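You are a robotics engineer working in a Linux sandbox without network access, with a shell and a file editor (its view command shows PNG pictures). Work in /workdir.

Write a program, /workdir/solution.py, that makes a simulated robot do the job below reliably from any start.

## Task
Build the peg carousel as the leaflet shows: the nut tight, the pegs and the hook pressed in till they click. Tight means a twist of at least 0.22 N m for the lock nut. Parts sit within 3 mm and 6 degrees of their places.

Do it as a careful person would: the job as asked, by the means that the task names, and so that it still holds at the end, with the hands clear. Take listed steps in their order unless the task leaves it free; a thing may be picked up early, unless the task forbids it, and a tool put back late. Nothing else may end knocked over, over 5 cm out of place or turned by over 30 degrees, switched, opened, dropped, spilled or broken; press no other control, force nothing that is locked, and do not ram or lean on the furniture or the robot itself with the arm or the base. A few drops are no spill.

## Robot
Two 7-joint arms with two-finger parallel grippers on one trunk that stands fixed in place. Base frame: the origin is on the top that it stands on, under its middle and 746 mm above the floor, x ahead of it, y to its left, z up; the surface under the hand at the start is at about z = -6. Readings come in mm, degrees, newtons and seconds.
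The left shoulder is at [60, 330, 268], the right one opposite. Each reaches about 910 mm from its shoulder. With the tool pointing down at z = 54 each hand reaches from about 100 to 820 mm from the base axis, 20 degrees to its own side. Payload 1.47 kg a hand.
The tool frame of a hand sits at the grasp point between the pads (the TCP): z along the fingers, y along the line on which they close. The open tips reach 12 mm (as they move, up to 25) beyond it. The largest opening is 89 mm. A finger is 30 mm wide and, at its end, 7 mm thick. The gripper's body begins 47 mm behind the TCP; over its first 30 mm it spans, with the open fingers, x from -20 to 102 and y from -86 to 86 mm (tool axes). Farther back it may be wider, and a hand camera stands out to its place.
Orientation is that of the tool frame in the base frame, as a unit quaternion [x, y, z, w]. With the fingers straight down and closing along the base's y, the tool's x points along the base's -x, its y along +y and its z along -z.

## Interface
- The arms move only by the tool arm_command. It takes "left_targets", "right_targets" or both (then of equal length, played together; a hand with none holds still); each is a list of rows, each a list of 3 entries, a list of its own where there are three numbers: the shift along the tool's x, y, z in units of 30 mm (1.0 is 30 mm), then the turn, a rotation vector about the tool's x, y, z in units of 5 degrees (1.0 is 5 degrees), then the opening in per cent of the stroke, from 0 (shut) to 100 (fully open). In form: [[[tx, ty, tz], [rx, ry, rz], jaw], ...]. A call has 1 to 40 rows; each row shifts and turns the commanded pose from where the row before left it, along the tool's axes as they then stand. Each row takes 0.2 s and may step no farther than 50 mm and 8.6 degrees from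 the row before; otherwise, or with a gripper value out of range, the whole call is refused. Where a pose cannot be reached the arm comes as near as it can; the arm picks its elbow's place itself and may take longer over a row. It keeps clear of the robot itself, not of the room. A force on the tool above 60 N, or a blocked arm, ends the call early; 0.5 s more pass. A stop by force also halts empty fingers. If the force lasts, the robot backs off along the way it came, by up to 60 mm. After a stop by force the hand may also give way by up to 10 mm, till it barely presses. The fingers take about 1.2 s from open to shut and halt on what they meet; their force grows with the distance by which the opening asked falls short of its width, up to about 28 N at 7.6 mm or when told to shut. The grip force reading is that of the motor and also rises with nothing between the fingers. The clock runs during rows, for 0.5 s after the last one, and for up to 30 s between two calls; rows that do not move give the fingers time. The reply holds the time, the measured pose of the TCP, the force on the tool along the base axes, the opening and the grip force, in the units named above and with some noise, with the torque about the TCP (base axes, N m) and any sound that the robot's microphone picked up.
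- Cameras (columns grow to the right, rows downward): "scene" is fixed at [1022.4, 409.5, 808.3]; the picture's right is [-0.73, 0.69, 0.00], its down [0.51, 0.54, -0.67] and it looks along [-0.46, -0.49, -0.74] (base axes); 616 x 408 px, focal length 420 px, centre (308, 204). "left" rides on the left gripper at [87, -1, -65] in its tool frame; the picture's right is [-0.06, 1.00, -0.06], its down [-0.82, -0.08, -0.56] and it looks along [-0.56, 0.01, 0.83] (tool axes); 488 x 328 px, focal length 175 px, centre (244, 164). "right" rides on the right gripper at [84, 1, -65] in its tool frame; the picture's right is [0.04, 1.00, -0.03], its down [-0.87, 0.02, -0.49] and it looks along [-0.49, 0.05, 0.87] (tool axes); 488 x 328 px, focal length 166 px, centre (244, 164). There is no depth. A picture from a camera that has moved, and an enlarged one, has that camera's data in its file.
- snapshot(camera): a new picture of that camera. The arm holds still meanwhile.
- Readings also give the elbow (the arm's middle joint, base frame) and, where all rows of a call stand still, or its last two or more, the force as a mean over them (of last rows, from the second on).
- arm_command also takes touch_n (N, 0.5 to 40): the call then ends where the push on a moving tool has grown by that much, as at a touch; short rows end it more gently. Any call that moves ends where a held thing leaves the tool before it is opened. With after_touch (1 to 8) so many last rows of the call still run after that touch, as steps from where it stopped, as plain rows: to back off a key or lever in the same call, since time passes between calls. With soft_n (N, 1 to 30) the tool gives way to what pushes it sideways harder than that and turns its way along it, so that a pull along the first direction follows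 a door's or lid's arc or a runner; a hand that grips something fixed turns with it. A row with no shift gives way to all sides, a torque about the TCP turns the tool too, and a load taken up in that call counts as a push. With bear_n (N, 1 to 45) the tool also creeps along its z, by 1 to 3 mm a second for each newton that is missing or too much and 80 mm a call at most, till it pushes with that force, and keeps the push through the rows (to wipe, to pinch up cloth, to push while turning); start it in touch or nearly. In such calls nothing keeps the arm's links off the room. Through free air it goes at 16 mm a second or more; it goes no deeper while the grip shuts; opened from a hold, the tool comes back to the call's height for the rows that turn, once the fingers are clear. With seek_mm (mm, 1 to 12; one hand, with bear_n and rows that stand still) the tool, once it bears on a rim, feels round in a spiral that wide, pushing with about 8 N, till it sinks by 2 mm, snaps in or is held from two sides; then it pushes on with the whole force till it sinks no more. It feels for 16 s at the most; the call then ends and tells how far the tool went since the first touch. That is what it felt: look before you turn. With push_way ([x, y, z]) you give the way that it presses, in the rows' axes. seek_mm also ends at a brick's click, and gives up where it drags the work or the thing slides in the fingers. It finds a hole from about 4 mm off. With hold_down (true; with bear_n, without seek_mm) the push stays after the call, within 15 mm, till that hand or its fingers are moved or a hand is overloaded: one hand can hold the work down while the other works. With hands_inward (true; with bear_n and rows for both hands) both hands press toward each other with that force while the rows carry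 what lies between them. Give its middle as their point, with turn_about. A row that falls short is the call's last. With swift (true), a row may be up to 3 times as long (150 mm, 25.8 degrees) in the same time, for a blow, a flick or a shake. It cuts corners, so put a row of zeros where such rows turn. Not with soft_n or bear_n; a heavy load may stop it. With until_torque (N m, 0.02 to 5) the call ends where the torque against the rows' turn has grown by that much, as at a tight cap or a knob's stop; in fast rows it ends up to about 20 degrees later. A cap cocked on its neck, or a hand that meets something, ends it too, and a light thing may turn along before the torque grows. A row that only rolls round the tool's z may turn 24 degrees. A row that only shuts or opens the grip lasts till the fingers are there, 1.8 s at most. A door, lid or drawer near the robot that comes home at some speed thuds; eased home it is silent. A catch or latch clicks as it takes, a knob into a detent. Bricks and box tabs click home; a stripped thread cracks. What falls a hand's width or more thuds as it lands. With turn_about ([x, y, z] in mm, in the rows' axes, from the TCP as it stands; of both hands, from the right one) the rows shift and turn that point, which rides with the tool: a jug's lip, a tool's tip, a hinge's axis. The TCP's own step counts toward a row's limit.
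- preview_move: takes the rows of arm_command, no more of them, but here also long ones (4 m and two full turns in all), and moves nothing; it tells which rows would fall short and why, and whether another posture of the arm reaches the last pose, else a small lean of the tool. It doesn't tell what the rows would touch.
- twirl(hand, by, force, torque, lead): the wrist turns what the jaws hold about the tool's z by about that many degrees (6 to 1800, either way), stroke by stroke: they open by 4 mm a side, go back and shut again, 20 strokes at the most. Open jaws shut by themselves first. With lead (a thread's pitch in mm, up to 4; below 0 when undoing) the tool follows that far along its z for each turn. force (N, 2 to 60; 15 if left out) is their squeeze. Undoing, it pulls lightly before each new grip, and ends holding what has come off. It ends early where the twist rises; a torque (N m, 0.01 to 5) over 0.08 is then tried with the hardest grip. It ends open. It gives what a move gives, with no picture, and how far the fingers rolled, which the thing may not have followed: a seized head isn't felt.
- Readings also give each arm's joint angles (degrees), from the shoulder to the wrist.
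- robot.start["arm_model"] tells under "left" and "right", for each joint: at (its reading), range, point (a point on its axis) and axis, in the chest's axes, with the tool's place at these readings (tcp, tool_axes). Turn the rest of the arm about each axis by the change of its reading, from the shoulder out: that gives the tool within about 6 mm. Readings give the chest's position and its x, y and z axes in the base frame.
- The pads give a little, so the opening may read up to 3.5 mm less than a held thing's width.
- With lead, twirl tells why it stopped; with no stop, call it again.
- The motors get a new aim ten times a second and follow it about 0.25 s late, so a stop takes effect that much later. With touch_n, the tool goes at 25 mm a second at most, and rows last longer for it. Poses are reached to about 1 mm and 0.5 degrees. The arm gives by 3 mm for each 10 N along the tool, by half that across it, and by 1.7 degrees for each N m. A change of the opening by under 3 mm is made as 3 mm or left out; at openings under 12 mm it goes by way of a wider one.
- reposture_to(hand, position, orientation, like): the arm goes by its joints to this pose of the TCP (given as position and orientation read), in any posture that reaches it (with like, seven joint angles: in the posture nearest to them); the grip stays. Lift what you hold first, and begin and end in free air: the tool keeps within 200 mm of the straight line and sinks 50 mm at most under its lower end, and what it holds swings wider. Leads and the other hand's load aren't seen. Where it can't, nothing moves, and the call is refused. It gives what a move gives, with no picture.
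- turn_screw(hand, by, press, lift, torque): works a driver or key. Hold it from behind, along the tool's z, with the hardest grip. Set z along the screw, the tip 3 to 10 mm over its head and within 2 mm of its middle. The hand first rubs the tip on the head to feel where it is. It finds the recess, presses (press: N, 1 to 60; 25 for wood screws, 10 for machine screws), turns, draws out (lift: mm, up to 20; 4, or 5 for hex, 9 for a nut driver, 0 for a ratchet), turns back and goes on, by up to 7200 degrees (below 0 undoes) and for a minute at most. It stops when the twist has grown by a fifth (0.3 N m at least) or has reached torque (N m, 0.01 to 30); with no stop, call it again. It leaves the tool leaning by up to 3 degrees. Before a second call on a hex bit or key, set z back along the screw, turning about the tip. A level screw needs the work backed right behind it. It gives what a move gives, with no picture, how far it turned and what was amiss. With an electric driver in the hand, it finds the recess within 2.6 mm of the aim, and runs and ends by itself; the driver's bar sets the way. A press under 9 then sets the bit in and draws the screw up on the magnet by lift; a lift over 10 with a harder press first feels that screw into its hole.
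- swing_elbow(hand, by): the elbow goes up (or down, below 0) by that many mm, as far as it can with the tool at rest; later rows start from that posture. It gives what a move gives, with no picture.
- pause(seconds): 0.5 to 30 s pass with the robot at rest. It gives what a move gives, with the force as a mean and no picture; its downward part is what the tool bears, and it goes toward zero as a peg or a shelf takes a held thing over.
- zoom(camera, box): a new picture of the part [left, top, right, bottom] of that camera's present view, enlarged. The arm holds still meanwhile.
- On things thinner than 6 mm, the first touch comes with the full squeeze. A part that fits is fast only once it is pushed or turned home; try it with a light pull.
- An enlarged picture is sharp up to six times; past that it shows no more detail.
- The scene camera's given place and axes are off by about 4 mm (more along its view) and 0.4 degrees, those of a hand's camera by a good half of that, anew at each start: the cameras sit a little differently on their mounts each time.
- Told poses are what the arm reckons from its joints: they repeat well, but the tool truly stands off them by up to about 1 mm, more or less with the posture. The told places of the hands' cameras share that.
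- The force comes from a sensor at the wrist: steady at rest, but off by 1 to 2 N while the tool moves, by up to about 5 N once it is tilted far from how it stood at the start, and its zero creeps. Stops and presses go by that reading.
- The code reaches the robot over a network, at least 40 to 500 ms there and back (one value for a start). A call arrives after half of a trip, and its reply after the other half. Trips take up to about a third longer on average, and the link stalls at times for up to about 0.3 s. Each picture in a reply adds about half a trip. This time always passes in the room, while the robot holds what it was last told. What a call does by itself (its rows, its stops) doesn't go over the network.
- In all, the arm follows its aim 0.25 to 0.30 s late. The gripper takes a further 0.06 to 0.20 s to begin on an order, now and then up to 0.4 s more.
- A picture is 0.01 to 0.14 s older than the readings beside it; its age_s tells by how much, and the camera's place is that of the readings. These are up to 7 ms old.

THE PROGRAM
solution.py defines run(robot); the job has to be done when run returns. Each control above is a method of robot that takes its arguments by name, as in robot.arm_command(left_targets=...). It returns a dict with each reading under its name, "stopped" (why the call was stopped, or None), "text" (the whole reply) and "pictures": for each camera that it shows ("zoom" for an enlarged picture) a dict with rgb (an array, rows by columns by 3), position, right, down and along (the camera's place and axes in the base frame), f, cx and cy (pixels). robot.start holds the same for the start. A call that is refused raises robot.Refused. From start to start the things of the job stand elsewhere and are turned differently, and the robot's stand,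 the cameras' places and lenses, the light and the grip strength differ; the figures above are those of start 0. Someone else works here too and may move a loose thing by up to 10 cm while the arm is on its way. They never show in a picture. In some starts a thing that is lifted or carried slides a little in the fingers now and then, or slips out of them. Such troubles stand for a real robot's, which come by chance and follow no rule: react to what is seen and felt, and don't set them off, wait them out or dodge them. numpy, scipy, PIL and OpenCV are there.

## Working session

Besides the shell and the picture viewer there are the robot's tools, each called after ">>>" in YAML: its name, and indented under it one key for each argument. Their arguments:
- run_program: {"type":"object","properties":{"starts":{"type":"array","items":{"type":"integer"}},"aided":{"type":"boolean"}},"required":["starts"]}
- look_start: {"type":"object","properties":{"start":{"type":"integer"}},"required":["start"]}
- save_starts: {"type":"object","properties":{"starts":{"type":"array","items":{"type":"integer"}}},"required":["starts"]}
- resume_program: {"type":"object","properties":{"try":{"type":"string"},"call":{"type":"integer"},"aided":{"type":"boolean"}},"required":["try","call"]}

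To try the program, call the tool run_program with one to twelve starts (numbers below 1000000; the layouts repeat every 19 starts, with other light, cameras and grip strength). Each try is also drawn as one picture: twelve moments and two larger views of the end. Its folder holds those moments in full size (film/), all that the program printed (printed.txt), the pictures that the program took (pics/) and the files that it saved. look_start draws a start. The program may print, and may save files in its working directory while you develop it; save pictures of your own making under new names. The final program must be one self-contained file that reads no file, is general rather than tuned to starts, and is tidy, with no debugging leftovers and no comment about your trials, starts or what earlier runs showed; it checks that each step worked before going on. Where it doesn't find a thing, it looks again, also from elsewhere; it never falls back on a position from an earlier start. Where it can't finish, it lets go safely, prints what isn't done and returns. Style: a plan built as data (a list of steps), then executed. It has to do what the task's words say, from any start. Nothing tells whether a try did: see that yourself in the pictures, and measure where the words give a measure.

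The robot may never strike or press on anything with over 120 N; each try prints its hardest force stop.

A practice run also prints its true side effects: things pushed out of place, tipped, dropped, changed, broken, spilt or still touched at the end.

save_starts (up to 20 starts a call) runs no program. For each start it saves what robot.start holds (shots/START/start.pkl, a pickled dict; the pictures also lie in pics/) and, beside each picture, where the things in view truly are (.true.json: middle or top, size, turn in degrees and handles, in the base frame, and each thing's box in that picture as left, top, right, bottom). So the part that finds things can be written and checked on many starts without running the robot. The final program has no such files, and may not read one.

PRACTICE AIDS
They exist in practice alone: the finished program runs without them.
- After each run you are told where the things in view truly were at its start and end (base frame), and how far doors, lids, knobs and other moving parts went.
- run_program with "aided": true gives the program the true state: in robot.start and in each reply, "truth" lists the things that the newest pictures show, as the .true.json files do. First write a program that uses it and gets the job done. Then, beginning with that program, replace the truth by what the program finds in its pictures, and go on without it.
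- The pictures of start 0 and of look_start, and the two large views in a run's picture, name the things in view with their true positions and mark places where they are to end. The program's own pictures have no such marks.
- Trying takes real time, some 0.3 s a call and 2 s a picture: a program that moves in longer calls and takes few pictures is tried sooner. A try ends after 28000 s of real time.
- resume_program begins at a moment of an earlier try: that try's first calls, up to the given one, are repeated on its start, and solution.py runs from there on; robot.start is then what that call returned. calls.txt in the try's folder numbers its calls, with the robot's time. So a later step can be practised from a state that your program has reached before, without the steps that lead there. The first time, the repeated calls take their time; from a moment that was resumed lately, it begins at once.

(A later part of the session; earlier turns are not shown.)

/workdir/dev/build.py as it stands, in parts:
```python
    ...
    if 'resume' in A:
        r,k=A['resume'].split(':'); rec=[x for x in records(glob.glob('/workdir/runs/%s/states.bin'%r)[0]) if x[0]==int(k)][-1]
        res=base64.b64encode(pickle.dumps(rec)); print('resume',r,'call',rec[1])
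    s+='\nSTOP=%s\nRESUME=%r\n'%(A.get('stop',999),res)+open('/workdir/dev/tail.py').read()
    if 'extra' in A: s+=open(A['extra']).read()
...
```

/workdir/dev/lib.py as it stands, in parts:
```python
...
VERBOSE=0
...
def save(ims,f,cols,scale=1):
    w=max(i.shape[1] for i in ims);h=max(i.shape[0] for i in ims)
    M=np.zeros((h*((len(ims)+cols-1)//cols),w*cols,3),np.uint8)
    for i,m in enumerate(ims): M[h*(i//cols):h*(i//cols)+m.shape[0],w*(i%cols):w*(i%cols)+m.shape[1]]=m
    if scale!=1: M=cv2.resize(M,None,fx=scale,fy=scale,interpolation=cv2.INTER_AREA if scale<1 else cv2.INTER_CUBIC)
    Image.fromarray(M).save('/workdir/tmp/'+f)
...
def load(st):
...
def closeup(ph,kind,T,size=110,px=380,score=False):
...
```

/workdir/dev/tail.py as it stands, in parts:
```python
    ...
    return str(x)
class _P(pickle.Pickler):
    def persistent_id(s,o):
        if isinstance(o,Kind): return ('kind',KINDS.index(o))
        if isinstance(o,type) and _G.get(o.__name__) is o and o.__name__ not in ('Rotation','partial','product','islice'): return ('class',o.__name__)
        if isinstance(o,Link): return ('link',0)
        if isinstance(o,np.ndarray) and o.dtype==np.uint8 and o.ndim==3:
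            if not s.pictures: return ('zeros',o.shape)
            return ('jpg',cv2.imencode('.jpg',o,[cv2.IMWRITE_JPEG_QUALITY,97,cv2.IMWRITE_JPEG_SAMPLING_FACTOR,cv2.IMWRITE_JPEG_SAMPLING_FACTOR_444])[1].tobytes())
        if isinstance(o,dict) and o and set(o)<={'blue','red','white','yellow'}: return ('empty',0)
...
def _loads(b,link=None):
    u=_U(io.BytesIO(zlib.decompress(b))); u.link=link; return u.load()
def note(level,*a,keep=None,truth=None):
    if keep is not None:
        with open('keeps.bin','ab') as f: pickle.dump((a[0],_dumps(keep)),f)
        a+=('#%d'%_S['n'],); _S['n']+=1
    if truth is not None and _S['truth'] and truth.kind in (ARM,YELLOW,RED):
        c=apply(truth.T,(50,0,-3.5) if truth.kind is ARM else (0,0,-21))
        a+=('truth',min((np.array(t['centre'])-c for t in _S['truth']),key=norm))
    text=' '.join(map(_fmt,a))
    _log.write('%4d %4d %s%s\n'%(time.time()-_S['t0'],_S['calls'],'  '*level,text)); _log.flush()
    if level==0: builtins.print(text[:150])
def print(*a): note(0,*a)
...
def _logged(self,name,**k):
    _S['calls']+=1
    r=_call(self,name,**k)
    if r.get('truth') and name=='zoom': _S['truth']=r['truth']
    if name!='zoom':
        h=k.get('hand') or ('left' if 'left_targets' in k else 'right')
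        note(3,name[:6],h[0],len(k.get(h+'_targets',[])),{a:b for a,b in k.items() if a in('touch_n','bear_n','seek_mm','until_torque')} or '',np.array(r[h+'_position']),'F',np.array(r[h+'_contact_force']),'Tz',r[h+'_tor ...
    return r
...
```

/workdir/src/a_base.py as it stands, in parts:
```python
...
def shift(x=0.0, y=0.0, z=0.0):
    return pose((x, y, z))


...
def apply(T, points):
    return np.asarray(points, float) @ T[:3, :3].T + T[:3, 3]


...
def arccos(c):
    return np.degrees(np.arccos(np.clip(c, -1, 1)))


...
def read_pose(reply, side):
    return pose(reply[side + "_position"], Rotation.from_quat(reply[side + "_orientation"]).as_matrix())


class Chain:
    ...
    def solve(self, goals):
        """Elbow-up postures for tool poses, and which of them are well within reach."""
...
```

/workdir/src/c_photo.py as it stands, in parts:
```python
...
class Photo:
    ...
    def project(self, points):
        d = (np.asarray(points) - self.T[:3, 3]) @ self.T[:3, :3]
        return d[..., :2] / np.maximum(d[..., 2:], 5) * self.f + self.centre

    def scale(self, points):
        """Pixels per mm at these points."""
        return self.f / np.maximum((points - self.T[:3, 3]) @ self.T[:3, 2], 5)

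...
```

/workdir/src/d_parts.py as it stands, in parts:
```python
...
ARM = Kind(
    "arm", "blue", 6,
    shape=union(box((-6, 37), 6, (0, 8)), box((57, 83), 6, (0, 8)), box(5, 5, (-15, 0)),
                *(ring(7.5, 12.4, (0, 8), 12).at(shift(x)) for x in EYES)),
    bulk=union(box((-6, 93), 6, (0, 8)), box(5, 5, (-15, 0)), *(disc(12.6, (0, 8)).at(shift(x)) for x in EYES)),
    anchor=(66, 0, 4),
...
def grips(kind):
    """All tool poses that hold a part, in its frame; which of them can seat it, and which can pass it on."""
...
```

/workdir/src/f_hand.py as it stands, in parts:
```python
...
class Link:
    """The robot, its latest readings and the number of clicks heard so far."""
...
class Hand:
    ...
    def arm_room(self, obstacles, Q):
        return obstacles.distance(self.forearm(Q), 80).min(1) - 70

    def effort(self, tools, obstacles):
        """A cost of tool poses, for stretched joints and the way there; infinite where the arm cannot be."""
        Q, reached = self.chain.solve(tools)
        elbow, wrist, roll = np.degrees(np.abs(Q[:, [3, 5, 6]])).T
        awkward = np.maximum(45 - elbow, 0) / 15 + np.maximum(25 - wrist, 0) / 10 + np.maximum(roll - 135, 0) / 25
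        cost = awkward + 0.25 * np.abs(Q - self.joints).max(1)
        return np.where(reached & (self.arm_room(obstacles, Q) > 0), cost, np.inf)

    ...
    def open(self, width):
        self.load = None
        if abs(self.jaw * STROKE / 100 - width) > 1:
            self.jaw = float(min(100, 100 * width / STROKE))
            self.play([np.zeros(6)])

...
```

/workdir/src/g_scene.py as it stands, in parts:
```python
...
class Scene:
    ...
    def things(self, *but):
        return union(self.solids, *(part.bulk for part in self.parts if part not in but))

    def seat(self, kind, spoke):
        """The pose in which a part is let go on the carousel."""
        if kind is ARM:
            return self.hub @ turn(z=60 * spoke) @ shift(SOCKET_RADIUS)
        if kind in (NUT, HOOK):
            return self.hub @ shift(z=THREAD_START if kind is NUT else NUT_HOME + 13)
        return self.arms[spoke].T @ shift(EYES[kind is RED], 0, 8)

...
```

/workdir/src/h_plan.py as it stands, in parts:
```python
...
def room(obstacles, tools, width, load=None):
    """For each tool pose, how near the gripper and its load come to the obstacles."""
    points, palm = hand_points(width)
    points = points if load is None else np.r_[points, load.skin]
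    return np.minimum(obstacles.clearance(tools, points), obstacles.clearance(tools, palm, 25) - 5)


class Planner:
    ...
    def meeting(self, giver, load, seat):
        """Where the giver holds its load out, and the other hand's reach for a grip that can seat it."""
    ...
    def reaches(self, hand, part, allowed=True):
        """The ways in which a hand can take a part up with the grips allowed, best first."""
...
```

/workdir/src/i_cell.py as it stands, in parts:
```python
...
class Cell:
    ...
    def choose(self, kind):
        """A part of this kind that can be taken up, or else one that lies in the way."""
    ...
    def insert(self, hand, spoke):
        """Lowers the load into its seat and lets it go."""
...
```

>>> run_program:
  starts: [0,1,6,11,14,17]
  aided: true

```text
start 0: the program ran to its end; ended at 491 s after 268 calls; force stops 0; side effects: peg carousel arm6 is still touched; picture: runs/015_start0/film.png
truly, at the start (base frame, mm): carousel arm middle [629.0, -293.0, 20.0], turned 86.0 degrees; carousel arm middle [657.0, -101.0, 11.0], turned 84.0 degrees; carousel arm middle [572.0, -192.0, 19.0], turned -118.0 degrees; carousel arm middle [503.0, -284.0, 20.0], turned 86.0 degrees; carousel arm middle [374.0, -357.0, 0.0], turned 136.0 degrees; carousel arm middle [538.0, -400.0, 5.0], turned -3.0 degrees; hanging peg middle [704.0, 224.0, 8.0], turned 49.0 degrees; hanging peg middle [548.0, 209.0, 45.0], turned 79.0 degrees; hanging peg middle [635.0, 237.0, 14.0], turned -80.0 degrees; hanging peg middle [552.0, 257.0, 45.0], turned 139.0 degrees; hanging peg middle [598.0, 253.0, 45.0], turned 70.0 degrees; hanging peg middle [502.0, 212.0, 45.0], turned 84.0 degrees; hanging peg middle [506.0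, 260.0, 45.0], turned -81.0 degrees; hanging peg middle [453.0, 168.0, 45.0], turned 89.0 degrees; hanging peg middle [594.0, 205.0, 45.0], turned 45.0 degrees; hanging peg middle [545.0, 161.0, 45.0], turned -171.0 degrees
truly, at the end (base frame, mm): carousel arm middle [551.0, 32.0, 62.0], turned 83.0 degrees; carousel arm middle [474.0, -67.0, 62.0], turned -159.0 degrees; carousel arm middle [609.0, -13.0, 62.0], turned 23.0 degrees; carousel arm middle [483.0, 3.0, 62.0], turned 144.0 degrees; carousel arm middle [374.0, -357.0, 0.0], turned 136.0 degrees; carousel arm middle [634.0, -177.0, 267.0], turned -64.0 degrees; hanging peg middle [704.0, 224.0, 8.0], turned 49.0 degrees; hanging peg middle [548.0, 209.0, 45.0], turned 79.0 degrees; hanging peg middle [635.0, 237.0, 14.0], turned -80.0 degrees; hanging peg middle [552.0, 257.0, 45.0], turned 139.0 degrees; hanging peg middle [598.0, 253.0, 45.0], turned 70.0 degrees; hanging peg middle [502.0, 212.0, 45.0], turned 84.0 degrees; hanging peg middle [506.0, 260.0, 45.0], turned -81.0 degrees; hanging peg middle [453.0, 168.0, 45.0], turned 89.0 degrees; hanging peg middle [594.0, 205.0, 45.0], turned 45.0 degrees; hanging peg middle [545.0, 161.0, 45.0], turned -171.0 degrees
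set in arm 5: the arm has to be taken anew
set in arm 5: reposture_to was refused: it found no way there; nothing moved
set in arm 5: reposture_to was refused: it found no way there; nothing moved
set in arm 5: reposture_to was refused: it found no way there; nothing moved
set in arm 5: reposture_to was refused: it found no way there; nothing moved
set in arm 5: reposture_to was refused: it found no way there; nothing moved
Not done: set in arm 5, set in arm 6, set the lock nut on, tighten the lock nut, set in yellow peg 1, set in yellow peg 2, set in yellow peg 3, set in
end 614 s 268 calls

start 1: the program ran to its end; ended at 325 s after 228 calls; force stops 0; side effects: none; picture: runs/015_start1/film.png
truly, at the start (base frame, mm): carousel arm middle [586.0, -306.0, 19.0], turned 86.0 degrees; carousel arm middle [686.0, -115.0, 1.0], turned 109.0 degrees; carousel arm middle [544.0, -245.0, 17.0], turned 81.0 degrees; carousel arm middle [503.0, -238.0, 17.0], turned 81.0 degrees; carousel arm middle [555.0, -136.0, 7.0], turned 17.0 degrees; carousel arm middle [420.0, -225.0, 17.0], turned 81.0 degrees; hanging peg middle [628.0, 193.0, 41.0], turned 174.0 degrees; hanging peg middle [553.0, 303.0, 41.0], turned 66.0 degrees; hanging peg middle [492.0, 216.0, 41.0], turned -50.0 degrees; hanging peg middle [669.0, 217.0, 10.0], turned 2.0 degrees; hanging peg middle [768.0, 278.0, -2.0], turned -178.0 degrees; hanging peg middle [499.0, 168.0, 10.0], turned 177.0 degrees; hanging peg middle [465.0, 314.0, 5.0], turned -167.0 degrees; hanging peg middle [538.0, 208.0, 41.0], turned 22.0 degrees; hanging peg middle [695.0, 273.0, 10.0], turned 83.0 degrees; hanging peg middle [598.0, 296.0, 41.0], turned -159.0 degrees
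truly, at the end (base frame, mm): carousel arm middle [494.0, -22.0, 59.0], turned -161.0 degrees; carousel arm middle [550.0, -69.0, 59.0], turned -100.0 degrees; carousel arm middle [576.0, 74.0, 59.0], turned 79.0 degrees; carousel arm middle [508.0, 50.0, 59.0], turned 138.0 degrees; carousel arm middle [619.0, -44.0, 59.0], turned -39.0 degrees; carousel arm middle [631.0, 28.0, 59.0], turned 20.0 degrees; hanging peg middle [628.0, 193.0, 41.0], turned 174.0 degrees; hanging peg middle [553.0, 303.0, 41.0], turned 66.0 degrees; hanging peg middle [492.0, 216.0, 41.0], turned -50.0 degrees; hanging peg middle [669.0, 217.0, 10.0], turned 2.0 degrees; hanging peg middle [768.0, 278.0, -2.0], turned -178.0 degrees; hanging peg middle [499.0, 168.0, 10.0], turned 177.0 degrees; hanging peg middle [465.0, 314.0, 5.0], turned -166.0 degrees; hanging peg middle [538.0, 208.0, 41.0], turned 22.0 degrees; hanging peg middle [695.0, 273.0, 10.0], turned 83.0 degrees; hanging peg middle [598.0, 296.0, 41.0], turned -159.0 degrees
end 510 s 228 calls

start 6: the program ran to its end; ended at 540 s after 352 calls; force stops 0; side effects: none; picture: runs/015_start6/film.png
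truly, at the start (base frame, mm): carousel arm middle [552.0, -434.0, 18.0], turned 68.0 degrees; carousel arm middle [505.0, -371.0, 20.0], turned 75.0 degrees; carousel arm middle [508.0, -249.0, 10.0], turned 163.0 degrees; carousel arm middle [299.0, -432.0, 5.0], turned -1.0 degrees; carousel arm middle [415.0, -418.0, 19.0], turned 3.0 degrees; carousel arm middle [398.0, -205.0, 10.0], turned 98.0 degrees; hanging peg middle [469.0, 150.0, 44.0], turned 68.0 degrees; hanging peg middle [591.0, 68.0, 44.0], turned -111.0 degrees; hanging peg middle [526.0, 184.0, 44.0], turned 24.0 degrees; hanging peg middle [482.0, 196.0, 44.0], turned 74.0 degrees; hanging peg middle [615.0, 161.0, 44.0], turned 134.0 degrees; hanging peg middle [659.0, 69.0, 13.0], turned -124.0 degrees; hanging peg middle [546.0, 80.0, 44.0], turned 139.0 degrees; hanging peg middle [502.0, 91.0, 44.0], turned -155.0 degrees; hanging peg middle [569.0, 30.0, 13.0], turned 165.0 degrees; hanging peg middle [600.0, 117.0, 13.0], turned 112.0 degrees
truly, at the end (base frame, mm): carousel arm middle [576.0, -96.0, 61.0], turned 16.0 degrees; carousel arm middle [522.0, -46.0, 61.0], turned 77.0 degrees; carousel arm middle [559.0, -166.0, 61.0], turned -44.0 degrees; carousel arm middle [491.0, -188.0, 61.0], turned -102.0 degrees; carousel arm middle [453.0, -66.0, 61.0], turned 136.0 degrees; carousel arm middle [436.0, -138.0, 61.0], turned -164.0 degrees; hanging peg middle [469.0, 150.0, 44.0], turned 68.0 degrees; hanging peg middle [591.0, 68.0, 44.0], turned -111.0 degrees; hanging peg middle [526.0, 184.0, 44.0], turned 24.0 degrees; hanging peg middle [482.0, 196.0, 44.0], turned 74.0 degrees; hanging peg middle [615.0, 161.0, 44.0], turned 134.0 degrees; hanging peg middle [659.0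, 69.0, 13.0], turned -124.0 degrees; hanging peg middle [546.0, 80.0, 44.0], turned 139.0 degrees; hanging peg middle [502.0, 91.0, 44.0], turned -155.0 degrees; hanging peg middle [569.0, 30.0, 13.0], turned 165.0 degrees; hanging peg middle [600.0, 117.0, 13.0], turned 112.0 degrees
set in arm 3: the arm does not lie in the fingers as it was taken
set in arm 6: the right hand met something on its way
set in arm 6: the right hand met something on its way
set in arm 6: the right hand met something on its way
set in arm 6: the arm has to be taken anew
set in arm 6: reposture_to was refused: it found no way there; nothing moved
end 730 s 352 calls

start 11: the program ran to its end; ended at 418 s after 240 calls; force stops 0; side effects: peg carousel red peg4 is still touched; picture: runs/015_start11/film.png
truly, at the start (base frame, mm): carousel arm middle [537.0, -374.0, 26.0], turned 57.0 degrees; carousel arm middle [520.0, -520.0, 4.0], turned -7.0 degrees; carousel arm middle [481.0, -362.0, 26.0], turned 76.0 degrees; carousel arm middle [635.0, -207.0, 10.0], turned 42.0 degrees; carousel arm middle [383.0, -421.0, 26.0], turned 77.0 degrees; carousel arm middle [337.0, -354.0, 25.0], turned 59.0 degrees; hanging peg middle [417.0, 94.0, 14.0], turned -131.0 degrees; hanging peg middle [562.0, 134.0, 50.0], turned 172.0 degrees; hanging peg middle [496.0, 51.0, 50.0], turned 161.0 degrees; hanging peg middle [507.0, 97.0, 50.0], turned -123.0 degrees; hanging peg middle [451.0, 61.0, 50.0], turned 165.0 degrees; hanging peg middle [692.0, 105.0, 19.0], turned -13.0 degrees; hanging peg middle [473.0, 154.0, 50.0], turned 28.0 degrees; hanging peg middle [607.0, 124.0, 50.0], turned -125.0 degrees; hanging peg middle [518.0, 144.0, 50.0], turned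 100.0 degrees; hanging peg middle [541.0, 40.0, 50.0], turned 11.0 degrees
truly, at the end (base frame, mm): carousel arm middle [577.0, -134.0, 67.0], turned 20.0 degrees; carousel arm middle [495.0, -229.0, 67.0], turned -101.0 degrees; carousel arm middle [454.0, -110.0, 67.0], turned 138.0 degrees; carousel arm middle [563.0, -206.0, 67.0], turned -41.0 degrees; carousel arm middle [522.0, -87.0, 67.0], turned 79.0 degrees; carousel arm middle [439.0, -181.0, 67.0], turned -162.0 degrees; hanging peg middle [420.0, 97.0, 13.0], turned -150.0 degrees; hanging peg middle [562.0, 134.0, 50.0], turned 172.0 degrees; hanging peg middle [496.0, 51.0, 50.0], turned 161.0 degrees; hanging peg middle [507.0, 97.0, 50.0], turned -123.0 degrees; hanging peg middle [451.0, 61.0, 50.0], turned 165.0 degrees; hanging peg middle [692.0, 105.0, 19.0], turned -13.0 degrees; hanging peg middle [473.0, 154.0, 50.0], turned 28.0 degrees; hanging peg middle [607.0, 124.0, 50.0], turned -125.0 degrees; hanging peg middle [518.0, 144.0, 50.0], turned 100.0 degrees; hanging peg middle [541.0, 40.0, 120.0], turned 11.0 degrees
set in arm 5: the arm has to be taken anew
set the lock nut on: there is no free spot for the red peg
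set the lock nut on: there is no free spot for the red peg
set the lock nut on: there is no free spot for the red peg
set the lock nut on: there is no free spot for the red peg
set the lock nut on: there is no free spot for the red peg
set the lock nut on: there is no free spot for the red peg
Not done: set the lock nut on, tighten the lock nut, set in yellow peg 1, set in yellow peg 2, set in yellow peg 3, set in yellow peg 4, set in yellow
end 627 s 240 calls

start 14: the program ran to its end; ended at 378 s after 292 calls; force stops 0; side effects: none; picture: runs/015_start14/film.png
truly, at the start (base frame, mm): carousel arm middle [640.0, 50.0, 5.0], turned 26.0 degrees; carousel arm middle [622.0, -79.0, 17.0], turned 104.0 degrees; carousel arm middle [708.0, -114.0, 8.0], turned -22.0 degrees; carousel arm middle [541.0, -99.0, 17.0], turned 104.0 degrees; carousel arm middle [464.0, -209.0, 1.0], turned 21.0 degrees; carousel arm middle [449.0, -74.0, 17.0], turned 46.0 degrees; hanging peg middle [432.0, 383.0, 42.0], turned -51.0 degrees; hanging peg middle [372.0, 276.0, 10.0], turned -177.0 degrees; hanging peg middle [399.0, 326.0, 42.0], turned 79.0 degrees; hanging peg middle [530.0, 418.0, 10.0], turned 162.0 degrees; hanging peg middle [466.0, 441.0, 42.0], turned 86.0 degrees; hanging peg middle [388.0, 372.0, 42.0], turned 41.0 degrees; hanging peg middle [332.0, 408.0, 42.0], turned -79.0 degrees; hanging peg middle [354.0, 315.0, 42.0], turned 104.0 degrees; hanging peg middle [477.0, 394.0, 42.0], turned 137.0 degrees; hanging peg middle [559.0, 327.0, 10.0], turned 4.0 degrees
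truly, at the end (base frame, mm): carousel arm middle [572.0, 122.0, 59.0], turned -18.0 degrees; carousel arm middle [487.0, 215.0, 59.0], turned 103.0 degrees; carousel arm middle [449.0, 96.0, 59.0], turned -139.0 degrees; carousel arm middle [434.0, 166.0, 59.0], turned 162.0 degrees; carousel arm middle [519.0, 73.0, 59.0], turned -78.0 degrees; carousel arm middle [557.0, 193.0, 59.0], turned 42.0 degrees; hanging peg middle [432.0, 383.0, 42.0], turned -51.0 degrees; hanging peg middle [372.0, 276.0, 10.0], turned -177.0 degrees; hanging peg middle [399.0, 326.0, 42.0], turned 79.0 degrees; hanging peg middle [529.0, 418.0, 10.0], turned 162.0 degrees; hanging peg middle [466.0, 441.0, 42.0], turned 86.0 degrees; hanging peg middle [388.0, 372.0, 42.0], turned 41.0 degrees; hanging peg middle [332.0, 408.0, 42.0], turned -79.0 degrees; hanging peg middle [354.0, 315.0, 42.0], turned 104.0 degrees; hanging peg middle [477.0, 394.0, 42.0], turned 137.0 degrees; hanging peg middle [559.0, 327.0, 10.0], turned 4.0 degrees
set in arm 4: the arm has to be taken anew
end 560 s 292 calls

start 17: the program ran to its end; ended at 396 s after 251 calls; force stops 0; side effects: none; picture: runs/015_start17/film.png
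truly, at the start (base frame, mm): carousel arm middle [610.0, -273.0, 21.0], turned 88.0 degrees; carousel arm middle [568.0, -272.0, 21.0], turned 88.0 degrees; carousel arm middle [494.0, -203.0, 16.0], turned 98.0 degrees; carousel arm middle [633.0, -163.0, 6.0], turned 27.0 degrees; carousel arm middle [438.0, -257.0, 20.0], turned 138.0 degrees; carousel arm middle [391.0, -320.0, 21.0], turned 77.0 degrees; hanging peg middle [466.0, 179.0, 45.0], turned 58.0 degrees; hanging peg middle [516.0, 273.0, 45.0], turned 19.0 degrees; hanging peg middle [514.0, 225.0, 45.0], turned -4.0 degrees; hanging peg middle [424.0, 277.0, 45.0], turned 10.0 degrees; hanging peg middle [599.0, 173.0, 14.0], turned -120.0 degrees; hanging peg middle [562.0, 271.0, 45.0], turned -133.0 degrees; hanging peg middle [420.0, 181.0, 45.0], turned -84.0 degrees; hanging peg middle [397.0, 147.0, 14.0], turned -75.0 degrees; hanging peg middle [422.0, 229.0, 45.0], turned -1.0 degrees; hanging peg middle [512.0, 177.0, 45.0], turned 97.0 degrees
truly, at the end (base frame, mm): carousel arm middle [517.0, 50.0, 63.0], turned 89.0 degrees; carousel arm middle [453.0, 16.0, 63.0], turned 149.0 degrees; carousel arm middle [575.0, -63.0, 63.0], turned -33.0 degrees; carousel arm middle [510.0, -95.0, 63.0], turned -93.0 degrees; carousel arm middle [580.0, 9.0, 63.0], turned 26.0 degrees; carousel arm middle [450.0, -56.0, 63.0], turned -152.0 degrees; hanging peg middle [466.0, 179.0, 45.0], turned 58.0 degrees; hanging peg middle [565.0, 221.0, 14.0], turned -73.0 degrees; hanging peg middle [516.0, 273.0, 45.0], turned 19.0 degrees; hanging peg middle [514.0, 225.0, 45.0], turned -4.0 degrees; hanging peg middle [424.0, 277.0, 45.0], turned 10.0 degrees; hanging peg middle [599.0, 173.0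, 14.0], turned -120.0 degrees; hanging peg middle [562.0, 271.0, 45.0], turned -133.0 degrees; hanging peg middle [420.0, 181.0, 45.0], turned -84.0 degrees; hanging peg middle [397.0, 147.0, 14.0], turned -75.0 degrees; hanging peg middle [422.0, 229.0, 45.0], turned -1.0 degrees
set in arm 5: the arm has to be taken anew
end 553 s 251 calls
```

```bash
cd /workdir; cat > dev/lg.sh <<'E'
#!/bin/bash
# lg.sh RUN STEP [maxlevel]
lv=${3:-3}; awk -v s="$2" '/==== STEP/{on=($5==s)} on' /workdir/runs/$1/log.txt | grep -vE "^.{10} {$((2*lv+1)),}" | sed "s/arm_co //; s/{'touch_n': \([0-9]*\)}/t\1/; s/stopped in row//; s/(.* hand): the force on the tool changed by as much as was asked.*/TOUCH/; s/  */ /g" | cut -c1-${4:-170}
E
chmod +x dev/lg.sh; dev/lg.sh 015_start1 9 | tail -38 | grep -v "refit arm"; for s in 6 14 17; do dev/lg.sh 015_start$s 9 1 | tail -4;  dev/lg.sh 015_start$s 9 2 | grep "lock nut"; done; grep -h "sought\|lowered" runs/015*/log.txt | awk '{print $3,$4}' | tr '\n' ' '
```

```text
 400 203 ==== STEP 9 set the lock nut on t 274.20
 403 204 repost r 0 [624.1 -295.3 326.6] F [0.00 -0.30 0.10] Tz -0.01 w 20.00 J [-12, 27, 1, 68, 34, 98, 67] 
 404 205 repost l 0 [648.6 63.5 141.6] F [0.20 0.20 -0.30] Tz -0.01 w 88.80 J [24, 38, 0, 77, -1, 63, 55] 
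 407 207 repost l 0 [658.8 111.9 140.9] F [0.70 0.10 0.10] Tz -0.06 w 88.80 J [12, 25, 3, 105, 39, 31, 104] 
 407 208 refit lock nut 0.97 288 [-0.27 -0.03 0.68 -1.27 -0.03 0.38] #59
 407 208 take lock nut [94.9 -108.5 -53.0] left cost 0.29 w 36 52 tilt 1.38 2 1
 408 209 repost l 0 [686.8 76.1 102.9] F [0.30 0.00 0.30] Tz -0.01 w 88.80 J [23, 50, -1, 62, 0, 68, 102] 
 410 210 l 1 [686.5 76.0 102.8] F [0.20 0.10 0.20] Tz -0.01 w 51.90 J 
 410 211 refit lock nut 0.99 141 [-0.09 -0.12 -0.00 -0.00 0.01 -0.41] #60
 413 212 l 2 t5 [686.0 77.3 32.6] F [0.00 0.00 0.00] Tz -0.01 w 51.90 J 
 416 213 l 1 [686.0 77.4 32.8] F [0.20 0.00 0.30] Tz 0.00 w 36.00 J 
 421 214 l 2 t14 [685.7 78.5 103.6] F [0.40 0.30 -0.10] Tz -0.01 w 36.00 J 
 423 215 repost l 0 [563.1 1.00 143.3] F [0.70 0.10 -0.50] Tz 0.00 w 36.00 J [33, 29, 0, 90, 0, 59, 125] 
 424 217 refit lock nut 0.86 229 [-0.17 -0.10 -0.60 1.17 0.24 -0.01] #61
 426 218 l 1 t4 [564.6 -0.40 127.5] F [0.00 0.20 -0.10] Tz 0.00 w 36.00 J 
 427 219 l 1 t4 [564.9 -0.50 128.5] F [0.20 0.10 -0.10] Tz -0.01 w 36.00 J 
 428 220 l 1 t4 [564.4 0.60 128.4] F [0.00 0.00 -0.50] Tz -0.01 w 36.00 J 
 430 221 l 1 t4 [564.2 0.40 128.8] F [0.30 0.10 -0.30] Tz -0.01 w 36.00 J 
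 434 222 l 1 t4 [563.7 0.00 112.1] F [-0.50 1.00 -0.90] Tz -0.01 w 36.00 J 1 TOUCH
 434 222 lowered 3.22 [-0.44 -0.08] [-0.50 1.00 -0.90]
 503 223 l 3 {'bear_n': 10, 'seek_mm': 4} [562.4 2.70 108.4] F [0.80 -3.90 8.60] Tz -0.03 w 36.00 J {'the left tool went since the first touch': [-1.9, 2.6, 0.3]}
 503 223 sought -0.49 [-1.39 2.02]
 506 224 l 1 [562.3 2.60 108.4] F [0.10 0.00 -0.10] Tz -0.01 w 44.00 J 
 509 225 l 2 t14 [562.7 4.90 147.7] F [0.30 0.10 -0.20] Tz -0.01 w 44.00 J 
 509 226 l 1 t14 [563.7 -0.40 155.3] F [0.40 0.20 -0.20] Tz 0.00 w 44.00 J 
 510 228 refit lock nut 0.91 279 [0.05 -2.33 -0.30 0.22 -0.46 0.23] #68
 690 329 ==== STEP 9 set the lock nut on t 509.50
 697 334 take lock nut [-37.7 -144.1 -56.6] right cost 0.78 w 36 52 tilt 19.72 2 1
 724 348 lowered -0.84 [-0.63 0.76] [0.00 0.50 -0.30]
 690 329 ==== STEP 9 set the lock nut on t 509.50
 696 334 refit lock nut 0.98 287 [0.66 -0.14 -0.18 -0.07 -1.75 0.48] #76
 697 334 take lock nut [-37.7 -144.1 -56.6] right cost 0.78 w 36 52 tilt 19.72 2 1
 699 337 refit lock nut 0.99 141 [-0.06 -0.15 0.01 0.36 -0.21 -1.15] #77
 715 343 refit lock nut 0.95 226 [0.16 -0.19 -0.19 1.21 0.07 0.06] #78
 730 352 refit lock nut 0.90 280 [-0.83 0.31 -1.02 0.38 0.20 0.15] #85
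 514 268 survey ((-460, 30), (-205, 240)) #63
 514 268 found [6, 1, 6, 6, 1]
 526 273 take lock nut [84.4 -139.6 -55.4] left cost 0.94 w 36 52 tilt 24.35 2 1
 554 288 lowered -0.29 [-0.05 -0.33] [0.30 -0.10 -0.90]
 474 225 ==== STEP 9 set the lock nut on t 309.70
 514 268 try lock nut 0.54 [81.0 -139.0 -55.0] 3 0.70 555
 525 273 refit lock nut 0.95 288 [0.17 0.55 -0.95 -1.93 -1.46 1.66] #64
 526 273 take lock nut [84.4 -139.6 -55.4] left cost 0.94 w 36 52 tilt 24.35 2 1
 528 276 refit lock nut 0.98 141 [-0.38 0.64 -0.31 -0.77 0.60 2.15] #65
 545 283 refit lock nut 0.74 180 [0.42 0.04 -0.01 -0.21 0.06 0.07] #66
 560 292 refit lock nut 0.93 283 [-0.03 -0.17 -0.53 -0.06 0.63 0.21] #73
 505 227 ==== STEP 9 set the lock nut on t 356.80
 513 232 take lock nut [12.0 -139.5 -53.6] left cost 2.04 w 36 52 tilt 6.66 2 1
 545 247 lowered 0.71 [0.82 -0.22] [-0.20 1.10 3.00]
 505 227 ==== STEP 9 set the lock nut on t 356.80
 512 232 refit lock nut 0.95 286 [0.11 0.43 1.18 -0.49 0.10 2.93] #62
 513 232 take lock nut [12.0 -139.5 -53.6] left cost 2.04 w 36 52 tilt 6.66 2 1
 520 237 refit lock nut 1.00 137 [-0.33 -0.16 0.17 0.13 0.06 0.32] #63
 537 243 refit lock nut 0.72 170 [-0.20 -0.22 0.32 0.46 -1.44 0.14] #64
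 553 251 refit lock nut 0.85 279 [0.35 -0.33 0.35 -0.07 0.02 0.29] #71
lowered 0.44 lowered 0.46 lowered 15.34 sought 0.14 lowered 0.40 lowered 15.20 sought 0.42 lowered 0.49 lowered 15.15 sought 0.03 lowered 0.63 lowered 15.74 sought 1.15 lowered 2.20 lowered 3.22 sought -0.49 lowered 13.65 sought -0.86 lowered 0.61 lowered 14.47 sought -0.45 lowered -0.73 lowered 0.32 lowered 0.63 lowered 0.40 lowered -0.01 lowered 14.49 sought -0.68 lowered 0.59 lowered 0.48 lowered -0.11 lowered -0.29 lowered 14.81 sought -0.29 lowered 0.04 lowered 14.80 sought -0.15 lowered 0.33 lowered 0.11 lowered 0.06 lowered 0.71 lowered 14.99 sought 0.23 lowered 15.07 sought 0.26 lowered 0.01 lowered 0.04 lowered -0.07 lowered 0.04 lowered -0.84 
```

```bash
cd /workdir && dev/lg.sh 015_start0 7 | head -24; grep -h " take " runs/015*/log.txt | grep -o "truth.*" | tr '\n' ' '
```

```text
 324 161 ==== STEP 7 set in arm 5 t 248.60
 326 162 r 1 [504.7 -54.6 135.9] F [0.00 0.00 0.00] Tz 0.00 w 88.80 J 
 328 163 repost r 0 [504.6 -398.9 135.5] F [0.00 0.30 0.20] Tz -0.01 w 88.80 J [-6, 2, -2, 131, 0, 44, -9] 
 330 165 repost r 0 [505.2 -336.0 120.3] F [-0.90 -0.80 0.20] Tz 0.12 w 88.80 J [6, 3, 8, 140, -67, 46, -52] 
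 331 166 refit arm 0.88 545 [0.12 -0.55 -0.36 0.67 -0.22 0.19] #32
 332 166 take arm [-359.6 -21.5 -60.0] right cost 2.16 w 12 28 tilt 1.68 2 1 truth [-0.82 -0.47 -0.46]
 334 167 repost r 0 [504.6 -399.8 92.6] F [0.00 -0.30 0.10] Tz 0.00 w 88.80 J [-8, 8, -1, 131, 2, 40, -8] 
 335 168 r 1 [504.4 -399.6 92.6] F [0.00 0.10 0.10] Tz 0.00 w 27.70 J 
 336 169 refit arm 0.94 344 [-0.39 0.14 -0.00 -0.00 -0.00 -0.06] #33
 339 170 r 2 t5 [504.7 -397.8 22.3] F [0.10 -0.10 0.10] Tz 0.00 w 27.70 J 
 341 171 r 1 [504.7 -397.9 22.5] F [0.20 0.10 0.20] Tz 0.00 w 12.00 J 
 347 172 r 2 t14 [503.9 -397.8 92.7] F [0.20 0.30 0.00] Tz 0.00 w 12.00 J 
 347 172 set in arm 5: the arm has to be taken anew
 350 173 repost r 0 [603.3 -176.7 93.3] F [-0.10 0.30 0.10] Tz 0.00 w 12.00 J [14, 26, 1, 104, -1, 49, 50] 
 357 174 r 2 t3 [603.6 -176.4 34.7] F [0.20 0.20 0.60] Tz 0.00 w 12.00 J 2 TOUCH
 360 175 r 1 [603.7 -176.5 34.7] F [0.00 0.00 0.00] Tz 0.00 w 28.00 J 
 363 176 r 2 t14 [603.4 -176.2 93.9] F [-0.10 0.00 -0.10] Tz -0.01 w 28.00 J 
 364 177 r 1 [603.4 -176.2 93.5] F [0.10 0.30 -0.10] Tz -0.01 w 88.80 J 
 365 178 repost r 0 [602.9 -178.1 148.9] F [-0.20 0.40 0.40] Tz -0.01 w 88.80 J [14, 21, 1, 103, -2, 53, 47] 
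 367 180 repost r 0 [597.5 -263.2 94.7] F [0.50 0.70 0.60] Tz 0.00 w 88.80 J [0, 18, 3, 121, 35, 32, 93] 
 368 181 refit arm 0.93 543 [0.07 0.20 0.32 -0.50 -0.04 0.15] #34
 372 181 take arm [-150.1 -99.8 -48.0] left cost 9.31 w 25 41 tilt 30.10 2 1 truth [-0.51 -0.80 -0.46]
 376 182 repost r 0 [607.5 -341.6 324.9] F [0.20 0.70 0.70] Tz 0.02 w 88.80 J [-19, 26, 4, 70, 31, 100, 63] 
 379 183 repost l 0 [598.7 -174.4 97.6] F [1.00 -0.60 0.00] Tz -0.05 w 88.80 J [44, 44, -1, 87, -8, 18, 17] 
truth [-1.43 0.08 -0.32] truth [-1.49 0.18 -0.31] truth [0.07 -0.27 0.15] truth [-0.41 -1.05 0.77] truth [-0.82 -0.47 -0.46] truth [-0.51 -0.80 -0.46] truth [0.16 -0.34 -0.31] truth [-0.28 -1.03 -0.72] truth [-0.07 -0.11 -0.19] truth [-0.91 -0.60 0.09] truth [0.36 -0.83 -0.08] truth [0.87 -0.56 -0.08] truth [0.77 -0.87 -0.08] truth [0.59 -0.55 -1.16] truth [-0.44 0.36 -0.78] truth [-0.06 -0.87 0.11] truth [-0.12 -0.09 0.04] truth [-0.14 -1.11 -0.93] truth [-0.32 -0.89 -1.11] truth [0.24 -0.84 -0.49] truth [-0.28 -0.01 -1.10] truth [-0.50 -0.38 -0.58] truth [0.43 -0.70 -0.67] truth [0.13 -0.95 -0.55] truth [-0.86 0.53 0.29] truth [-0.10 0.31 0.28] truth [-0.65 -0.00 0.44] truth [-1.13 -0.03 0.36] truth [-0.09 0.55 -0.19] truth [-1.25 0.51 -0.43] truth [-0.81 0.80 0.54] truth [0.69 0.02 -0.27] truth [0.70 -0.66 -0.29] truth [0.45 -0.08 0.46] truth [0.25 -0.27 -0.91] truth [0.60 -0.53 1.03] truth [0.23 -0.11 1.17] truth [-0.22 1.38 -0.19] truth [0.08 -0.76 0.49] truth [-0.26 0.39 0.91] truth [-0.14 -1.23 0.63] truth [-0.56 -0.55 0.33] truth [0.41 -0.71 0.09] truth [-0.14 0.41 0.06] truth [-0.74 -0.07 0.51] truth [-0.02 -0.45 0.47] truth [-0.26 -0.40 0.82] truth [-0.46 -0.38 0.96] truth [0.65 -0.82 0.75] truth [-0.88 -0.87 -0.98] 
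```

```bash
cd /workdir && export OMP_NUM_THREADS=1 OPENBLAS_NUM_THREADS=1; cat >> dev/lib.py <<'E'
_t=open('/workdir/dev/tail.py').read(); import io,zlib; _G=globals()
exec(_t[_t.index('class _P'):_t.index('def note')])
def note(level,*a,**k):
    if level<=VERBOSE: print(*[np.round(x,2) if isinstance(x,(float,np.floating,np.ndarray)) else x for x in a])
def records(f):
    with open(f,'rb') as h:
        while True:
            try: yield pickle.load(h)
            except EOFError: return
def state(run,step):
    rec=[x for x in records('/workdir/runs/%s/states.bin'%run) if x[0]==step][-1]
    link=Link.__new__(Link); c,link.readings=_loads(rec[2],link); link.clicks=0; return c
def kept(run,n): return _loads(next(islice(records('/workdir/runs/%s/keeps.bin'%run),n,None))[1])
def put(c,h,T):
    Q,ok=h.chain.solve(T); assert ok[0]
    c.link.readings.update({h.side+'_position':T[:3,3],h.side+'_orientation':Rotation.from_matrix(T[:3,:3]).as_quat(),h.side+'_joint angles':np.degrees(Q[0])})
E
cat > tmp/k.py <<'E'
"""k.py RUN n n ...: closeups of kept refits"""
import sys; sys.path.insert(0,'/workdir/dev')
from lib import *
ims=[]; run=None
for a in sys.argv[1:]:
    if 'start' in a: run=a; continue
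    kind,T0,T,photos=kept(run,int(a))
    for ph in photos: ims.append(closeup(ph,kind,T,150 if kind is ARM else 110))
save(ims,'a.png',min(4,len(ims)))
E
cat > tmp/d1.py <<'E'
import sys; sys.path.insert(0,'/workdir/dev')
import lib
from lib import *
c=state('015_start0',7); s=c.scene; pl=c.planner; seat=s.seat(ARM,4); h=c.hands[1]
p=c.choose(ARM); print(apply(inv(s.board),p.middle),p.T[2,:3])
mp=pl.meeting_place
def f(g,l,path):
    r=mp(g,l,path); print('   place',r is not None,path[0,:3,2]); return r
pl.meeting_place=f
for r in islice(pl.reaches(h,p,grips(ARM).passes),8):
    print(r.cost,r.load.pinch.width,arccos(-r.way[0][2,2]),pl.meeting(h,r.load,seat) is not None)
E
python tmp/d1.py; dev/lg.sh 015_start0 7 | sed -n '30,48p' | cut -c1-150; dev/lg.sh 015_start6 8 | grep -B6 -A2 refused | cut -c1-150
```

```text
[-359.93  -21.35  -60.22] [ 0.   -0.02 -1.  ]
3.240440740320014 25 1.0038844403688378 False
3.310938113989568 25 1.0038844403688378 False
3.4384091604778106 25 1.0038844403688378 False
5.297298318027595 25 14.969294617422486 False
5.38695341660236 25 14.969294617422486 False
5.784370862584129 25 14.969294617422486 False
5.942382573636879 25 1.0038844403688378 False
6.04376495309932 25 1.0038844403688378 False
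 394 189 l 2 t14 [627.5 -194.3 107.8] F [0.70 -0.20 -0.70] Tz -0.05 w 24.90 J 
 394 189 handover [160.0 -90.0 70.0] [-0.13 -0.99 -0.02] [-0.13 0.99 -0.02] 0.93
 398 190 l 5 [626.9 -194.8 285.7] F [0.10 -0.40 0.00] Tz -0.01 w 24.90 J 
 399 191 set in arm 5: reposture_to was refused: it found no way there; nothing moved
 402 192 repost l 0 [631.6 -172.5 96.0] F [0.30 -1.20 -0.10] Tz 0.01 w 24.90 J [35, 50, 5, 75, 17, 28, -39] 
 406 193 l 2 t3 [630.9 -173.3 36.9] F [0.00 -0.70 1.60] Tz 0.00 w 24.90 J 
 410 194 l 1 [630.8 -173.4 36.0] F [0.60 -0.80 -0.10] Tz -0.02 w 41.20 J 
 413 195 l 2 t14 [631.7 -172.3 95.8] F [0.30 -0.70 -0.40] Tz -0.01 w 41.20 J 
 416 196 repost l 0 [605.5 260.4 328.4] F [0.30 -0.90 0.40] Tz -0.02 w 41.20 J [-8, 21, 0, 77, 35, 94, 68] 
 417 197 repost r 0 [616.7 -146.4 147.7] F [0.10 0.70 0.20] Tz 0.01 w 88.80 J [19, 26, 0, 95, -2, 57, 80] 
 420 199 repost r 0 [596.9 -245.5 94.3] F [0.00 0.50 0.70] Tz -0.03 w 88.80 J [1, 18, 3, 121, 35, 31, 95] 
 420 200 refit arm 0.94 549 [0.04 -0.48 0.16 -0.84 0.14 0.38] #36
 424 200 take arm [-130.4 -99.8 -48.2] left cost 9.13 w 25 41 tilt 30.12 2 1 truth [0.16 -0.34 -0.31]
 428 201 repost r 0 [607.3 -341.4 324.5] F [0.60 1.00 0.40] Tz 0.07 w 88.80 J [-19, 26, 4, 71, 32, 99, 63] 
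 431 202 repost l 0 [616.6 -141.4 97.3] F [0.50 -0.70 -0.30] Tz -0.02 w 41.20 J [33, 43, 6, 85, 21, 25, -45] 
 431 203 refit arm 0.94 333 [-0.02 0.60 0.01 0.00 0.00 -0.17] #37
 435 204 l 2 t5 [630.9 -171.7 37.5] F [0.40 -0.50 -0.20] Tz -0.03 w 41.20 J 
 435 205 l 1 t5 [630.9 -173.1 37.8] F [0.40 -0.60 -0.20] Tz -0.01 w 41.20 J 
 436 206 l 1 t5 [630.7 -173.2 36.4] F [0.30 -0.70 -0.20] Tz -0.01 w 41.20 J 
 610 291 l 1 t5 [590.3 -261.2 158.9] F [0.70 -1.20 0.20] Tz -0.11 w 28.40 J 
 612 292 l 1 [590.4 -261.2 158.7] F [1.00 -1.30 0.00] Tz -0.22 w 11.90 J 
 613 293 r 1 [553.2 -294.5 134.8] F [-0.70 0.70 -0.10] Tz -0.17 w 41.20 J 
 617 294 r 2 t14 [558.8 -349.0 139.1] F [-0.90 1.00 0.10] Tz -0.18 w 41.20 J 
 621 295 repost r 0 [575.7 -413.4 322.5] F [-0.40 0.50 0.00] Tz -0.06 w 41.20 J [-23, 25, 0, 72, 31, 104, 56] 
 623 296 l 2 [589.9 -260.6 214.2] F [0.60 -1.40 0.20] Tz -0.10 w 11.90 J 
 623 297 set in arm 6: reposture_to was refused: it found no way there; nothing moved
 628 298 repost l 0 [587.9 -285.1 154.6] F [0.60 0.00 -0.10] Tz -0.04 w 11.90 J [50, 58, 0, 51, -3, 41, 6] 
 630 299 l 2 [586.9 -283.9 108.9] F [0.90 0.30 0.20] Tz -0.05 w 11.90 J 
```

```bash
cd /workdir && export OMP_NUM_THREADS=1 OPENBLAS_NUM_THREADS=1; dev/lg.sh 015_start6 8 | grep -A8 "handover" | grep "handover\|repost" | cut -c1-150; grep -h -A3 handover runs/015_start{14,17}/log.txt | grep "handover\|repost" | sed 's/  */ /g' | cut -c1-150; cat > tmp/d1.py <<'E'
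import sys; sys.path.insert(0,'/workdir/dev')
import lib
from lib import *
c=state('015_start0',7); s=c.scene; pl=c.planner; seat=s.seat(ARM,4); h=c.hands[0]
g=grips(ARM)
for k in np.flatnonzero(g.seats):
    T=seat@g.tools[k]; Q,ok=h.chain.solve([T,shift(z=45)@T])
    if g.groups[k]<2: print(g.groups[k],g.tools[k][:3,3],g.costs[k].round(2),room(s.things(),T,12),room(s.things(),T,20),h.effort([T,shift(z=45)@T],s.things()),np.degrees(Q[0]).round(),h.arm_room(s.things(),Q))
E
python tmp/d1.py
```

```text
 589 282 handover [-160.0 -90.0 70.0] [-0.11 0.99 -0.07] [-0.11 -0.99 -0.07] 0.93
 593 283 repost r 0 [553.5 -294.7 134.9] F [-0.90 0.80 -0.30] Tz -0.18 w 24.90 J [-28, 46, 6, 95, 60, 101, -87] 
 601 285 repost l 0 [596.8 -206.2 162.5] F [0.80 -1.10 0.40] Tz -0.12 w 28.40 J [21, 56, 13, 74, 93, 63, -74] 
0 [16.    0.   28.59] 1.83 [4.02] [3.92] [inf inf] [ 38.  43.  -0.  78.  -0.  60. 180.] [10. 10.]
1 [16.    0.   28.59] 1.83 [4.02] [3.92] [0.3 0.3] [38. 43.  0. 78.  0. 59. -0.] [10. 10.]
0 [16.    0.   27.29] 1.15 [2.72] [2.62] [inf inf] [ 38.  43.  -0.  78.  -0.  59. 180.] [10. 10.]
1 [16.    0.   27.29] 1.15 [2.72] [2.62] [0.3 0.3] [38. 43.  0. 78.  0. 59. -0.] [10. 10.]
0 [16.    0.   25.99] 0.09 [1.42] [1.32] [inf inf] [ 38.  43.  -0.  78.  -0.  59. 180.] [10. 10.]
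1 [16.    0.   25.99] 0.09 [1.42] [1.32] [0.3 0.3] [38. 43.  0. 78.  0. 59. -0.] [10. 10.]
0 [12.    0.   28.59] 1.74 [4.02] [2.77] [inf inf] [ 38.  42.  -0.  79.  -0.  59. 180.] [10. 10.]
1 [12.    0.   28.59] 1.74 [4.02] [2.77] [0.3 0.3] [38. 42.  0. 79.  0. 59. -0.] [10. 10.]
0 [12.    0.   27.29] 1.07 [2.72] [2.62] [inf inf] [ 38.  42.  -0.  79.  -0.  59. 180.] [10. 10.]
1 [12.    0.   27.29] 1.07 [2.72] [2.62] [0.3 0.3] [38. 42.  0. 80.  0. 59. -0.] [10. 10.]
0 [12.    0.   25.99] 0.09 [1.42] [1.32] [inf inf] [ 38.  42.  -0.  79.  -0.  59. 180.] [10. 10.]
1 [12.    0.   25.99] 0.09 [1.42] [1.32] [0.3 0.3] [38. 42.  0. 80.  0. 58. -0.] [10. 10.]
0 [ 8.    0.   28.59] 1.72 [1.23] [-0.72] [inf inf] [ 38.  41.  -0.  81.  -0.  58. 180.] [10. 10.]
1 [ 8.    0.   28.59] 1.72 [1.23] [-0.72] [0.3 0.3] [38. 41.  0. 81.  0. 58. -0.] [10. 10.]
0 [ 8.    0.   27.29] 1.06 [1.23] [-0.72] [inf inf] [ 38.  41.  -0.  81.  -0.  58. 180.] [10. 10.]
1 [ 8.    0.   27.29] 1.06 [1.23] [-0.72] [0.3 0.3] [38. 41.  0. 81.  0. 58. -0.] [10. 10.]
0 [ 8.    0.   25.99] 0.07 [1.23] [-0.72] [inf inf] [ 38.  41.  -0.  81.  -0.  58. 180.] [10. 10.]
1 [ 8.    0.   25.99] 0.07 [1.23] [-0.72] [0.3 0.3] [38. 41.  0. 81.  0. 58. -0.] [10. 10.]
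0 [ 4.    0.   28.59] 2.07 [0.33] [-3.16] [inf inf] [ 38.  40.  -0.  82.  -0.  58. 180.] [10. 10.]
1 [ 4.    0.   28.59] 2.07 [0.33] [-3.16] [0.3 0.3] [38. 40.  0. 82.  0. 58. -0.] [10. 10.]
0 [ 4.    0.   27.29] 1.52 [0.33] [-2.59] [inf inf] [ 38.  40.  -0.  82.  -0.  58. 180.] [10. 10.]
1 [ 4.    0.   27.29] 1.52 [0.33] [-2.59] [0.3 0.3] [38. 40.  0. 82.  0. 57. -0.] [10. 10.]
0 [ 4.    0.   25.99] 0.41 [0.33] [-2.71] [inf inf] [ 38.  40.  -0.  82.  -0.  57. 180.] [10. 10.]
1 [ 4.    0.   25.99] 0.41 [0.33] [-2.71] [0.3 0.3] [38. 40.  0. 83.  0. 57. -0.] [10. 10.]
0 [-0.    0.   27.29] 2.01 [0.33] [-2.59] [inf inf] [ 38.  39.  -0.  84.  -0.  57. 180.] [10. 10.]
1 [-0.    0.   27.29] 2.01 [0.33] [-2.59] [0.3 0.3] [38. 39.  0. 84.  0. 57. -0.] [10. 10.]
0 [-0.    0.   25.99] 1.08 [0.33] [-2.71] [inf inf] [ 38.  39.  -0.  84.  -0.  57. 180.] [10. 10.]
1 [-0.    0.   25.99] 1.08 [0.33] [-2.71] [0.3 0.3] [38. 39.  0. 84.  0. 57. -0.] [10. 10.]
```

```bash
cd /workdir && export OMP_NUM_THREADS=1 OPENBLAS_NUM_THREADS=1; grep -H "found \[" runs/015*/log.txt | sed 's/  */ /g'; cat > tmp/sv.py <<'E'
"""sv.py RUN n : survey photos around a board point"""
import sys; sys.path.insert(0,'/workdir/dev')
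from lib import *
def crop(ph,c,size,px):
    k=px/size/ph.scale(c); u=ph.project(c); M=np.array([[k,0,px/2-k*u[0]],[0,k,px/2-k*u[1]]])
    return cv2.warpAffine(ph.rgb,M,(px,px),flags=cv2.INTER_CUBIC)
if __name__=='__main__':
  ims=[]
  for a in sys.argv[1:]:
    run,n,x,y,size=a.split(','); area,photos,s=kept(run,int(n))
    ims+=[crop(ph,apply(s.board,(float(x),float(y),-45)),float(size),400) for ph in photos]
  save(ims,'a.png',4)
E
python tmp/sv.py 015_start6,0,250,-20,300 015_start17,0,250,-20,300
```

```text
runs/015_start0/log.txt: 88 64 found [6, 1, 6, 6, 1]
runs/015_start1/log.txt: 82 66 found [6, 1, 6, 6, 1]
runs/015_start11/log.txt: 158 65 found [6, 1, 6, 6, 1]
runs/015_start14/log.txt: 131 65 found [6, 0, 6, 6, 1]
runs/015_start14/log.txt: 514 268 found [6, 1, 6, 6, 1]
runs/015_start17/log.txt: 84 65 found [6, 1, 6, 6, 1]
runs/015_start6/log.txt: 79 65 found [6, 1, 6, 6, 1]
```

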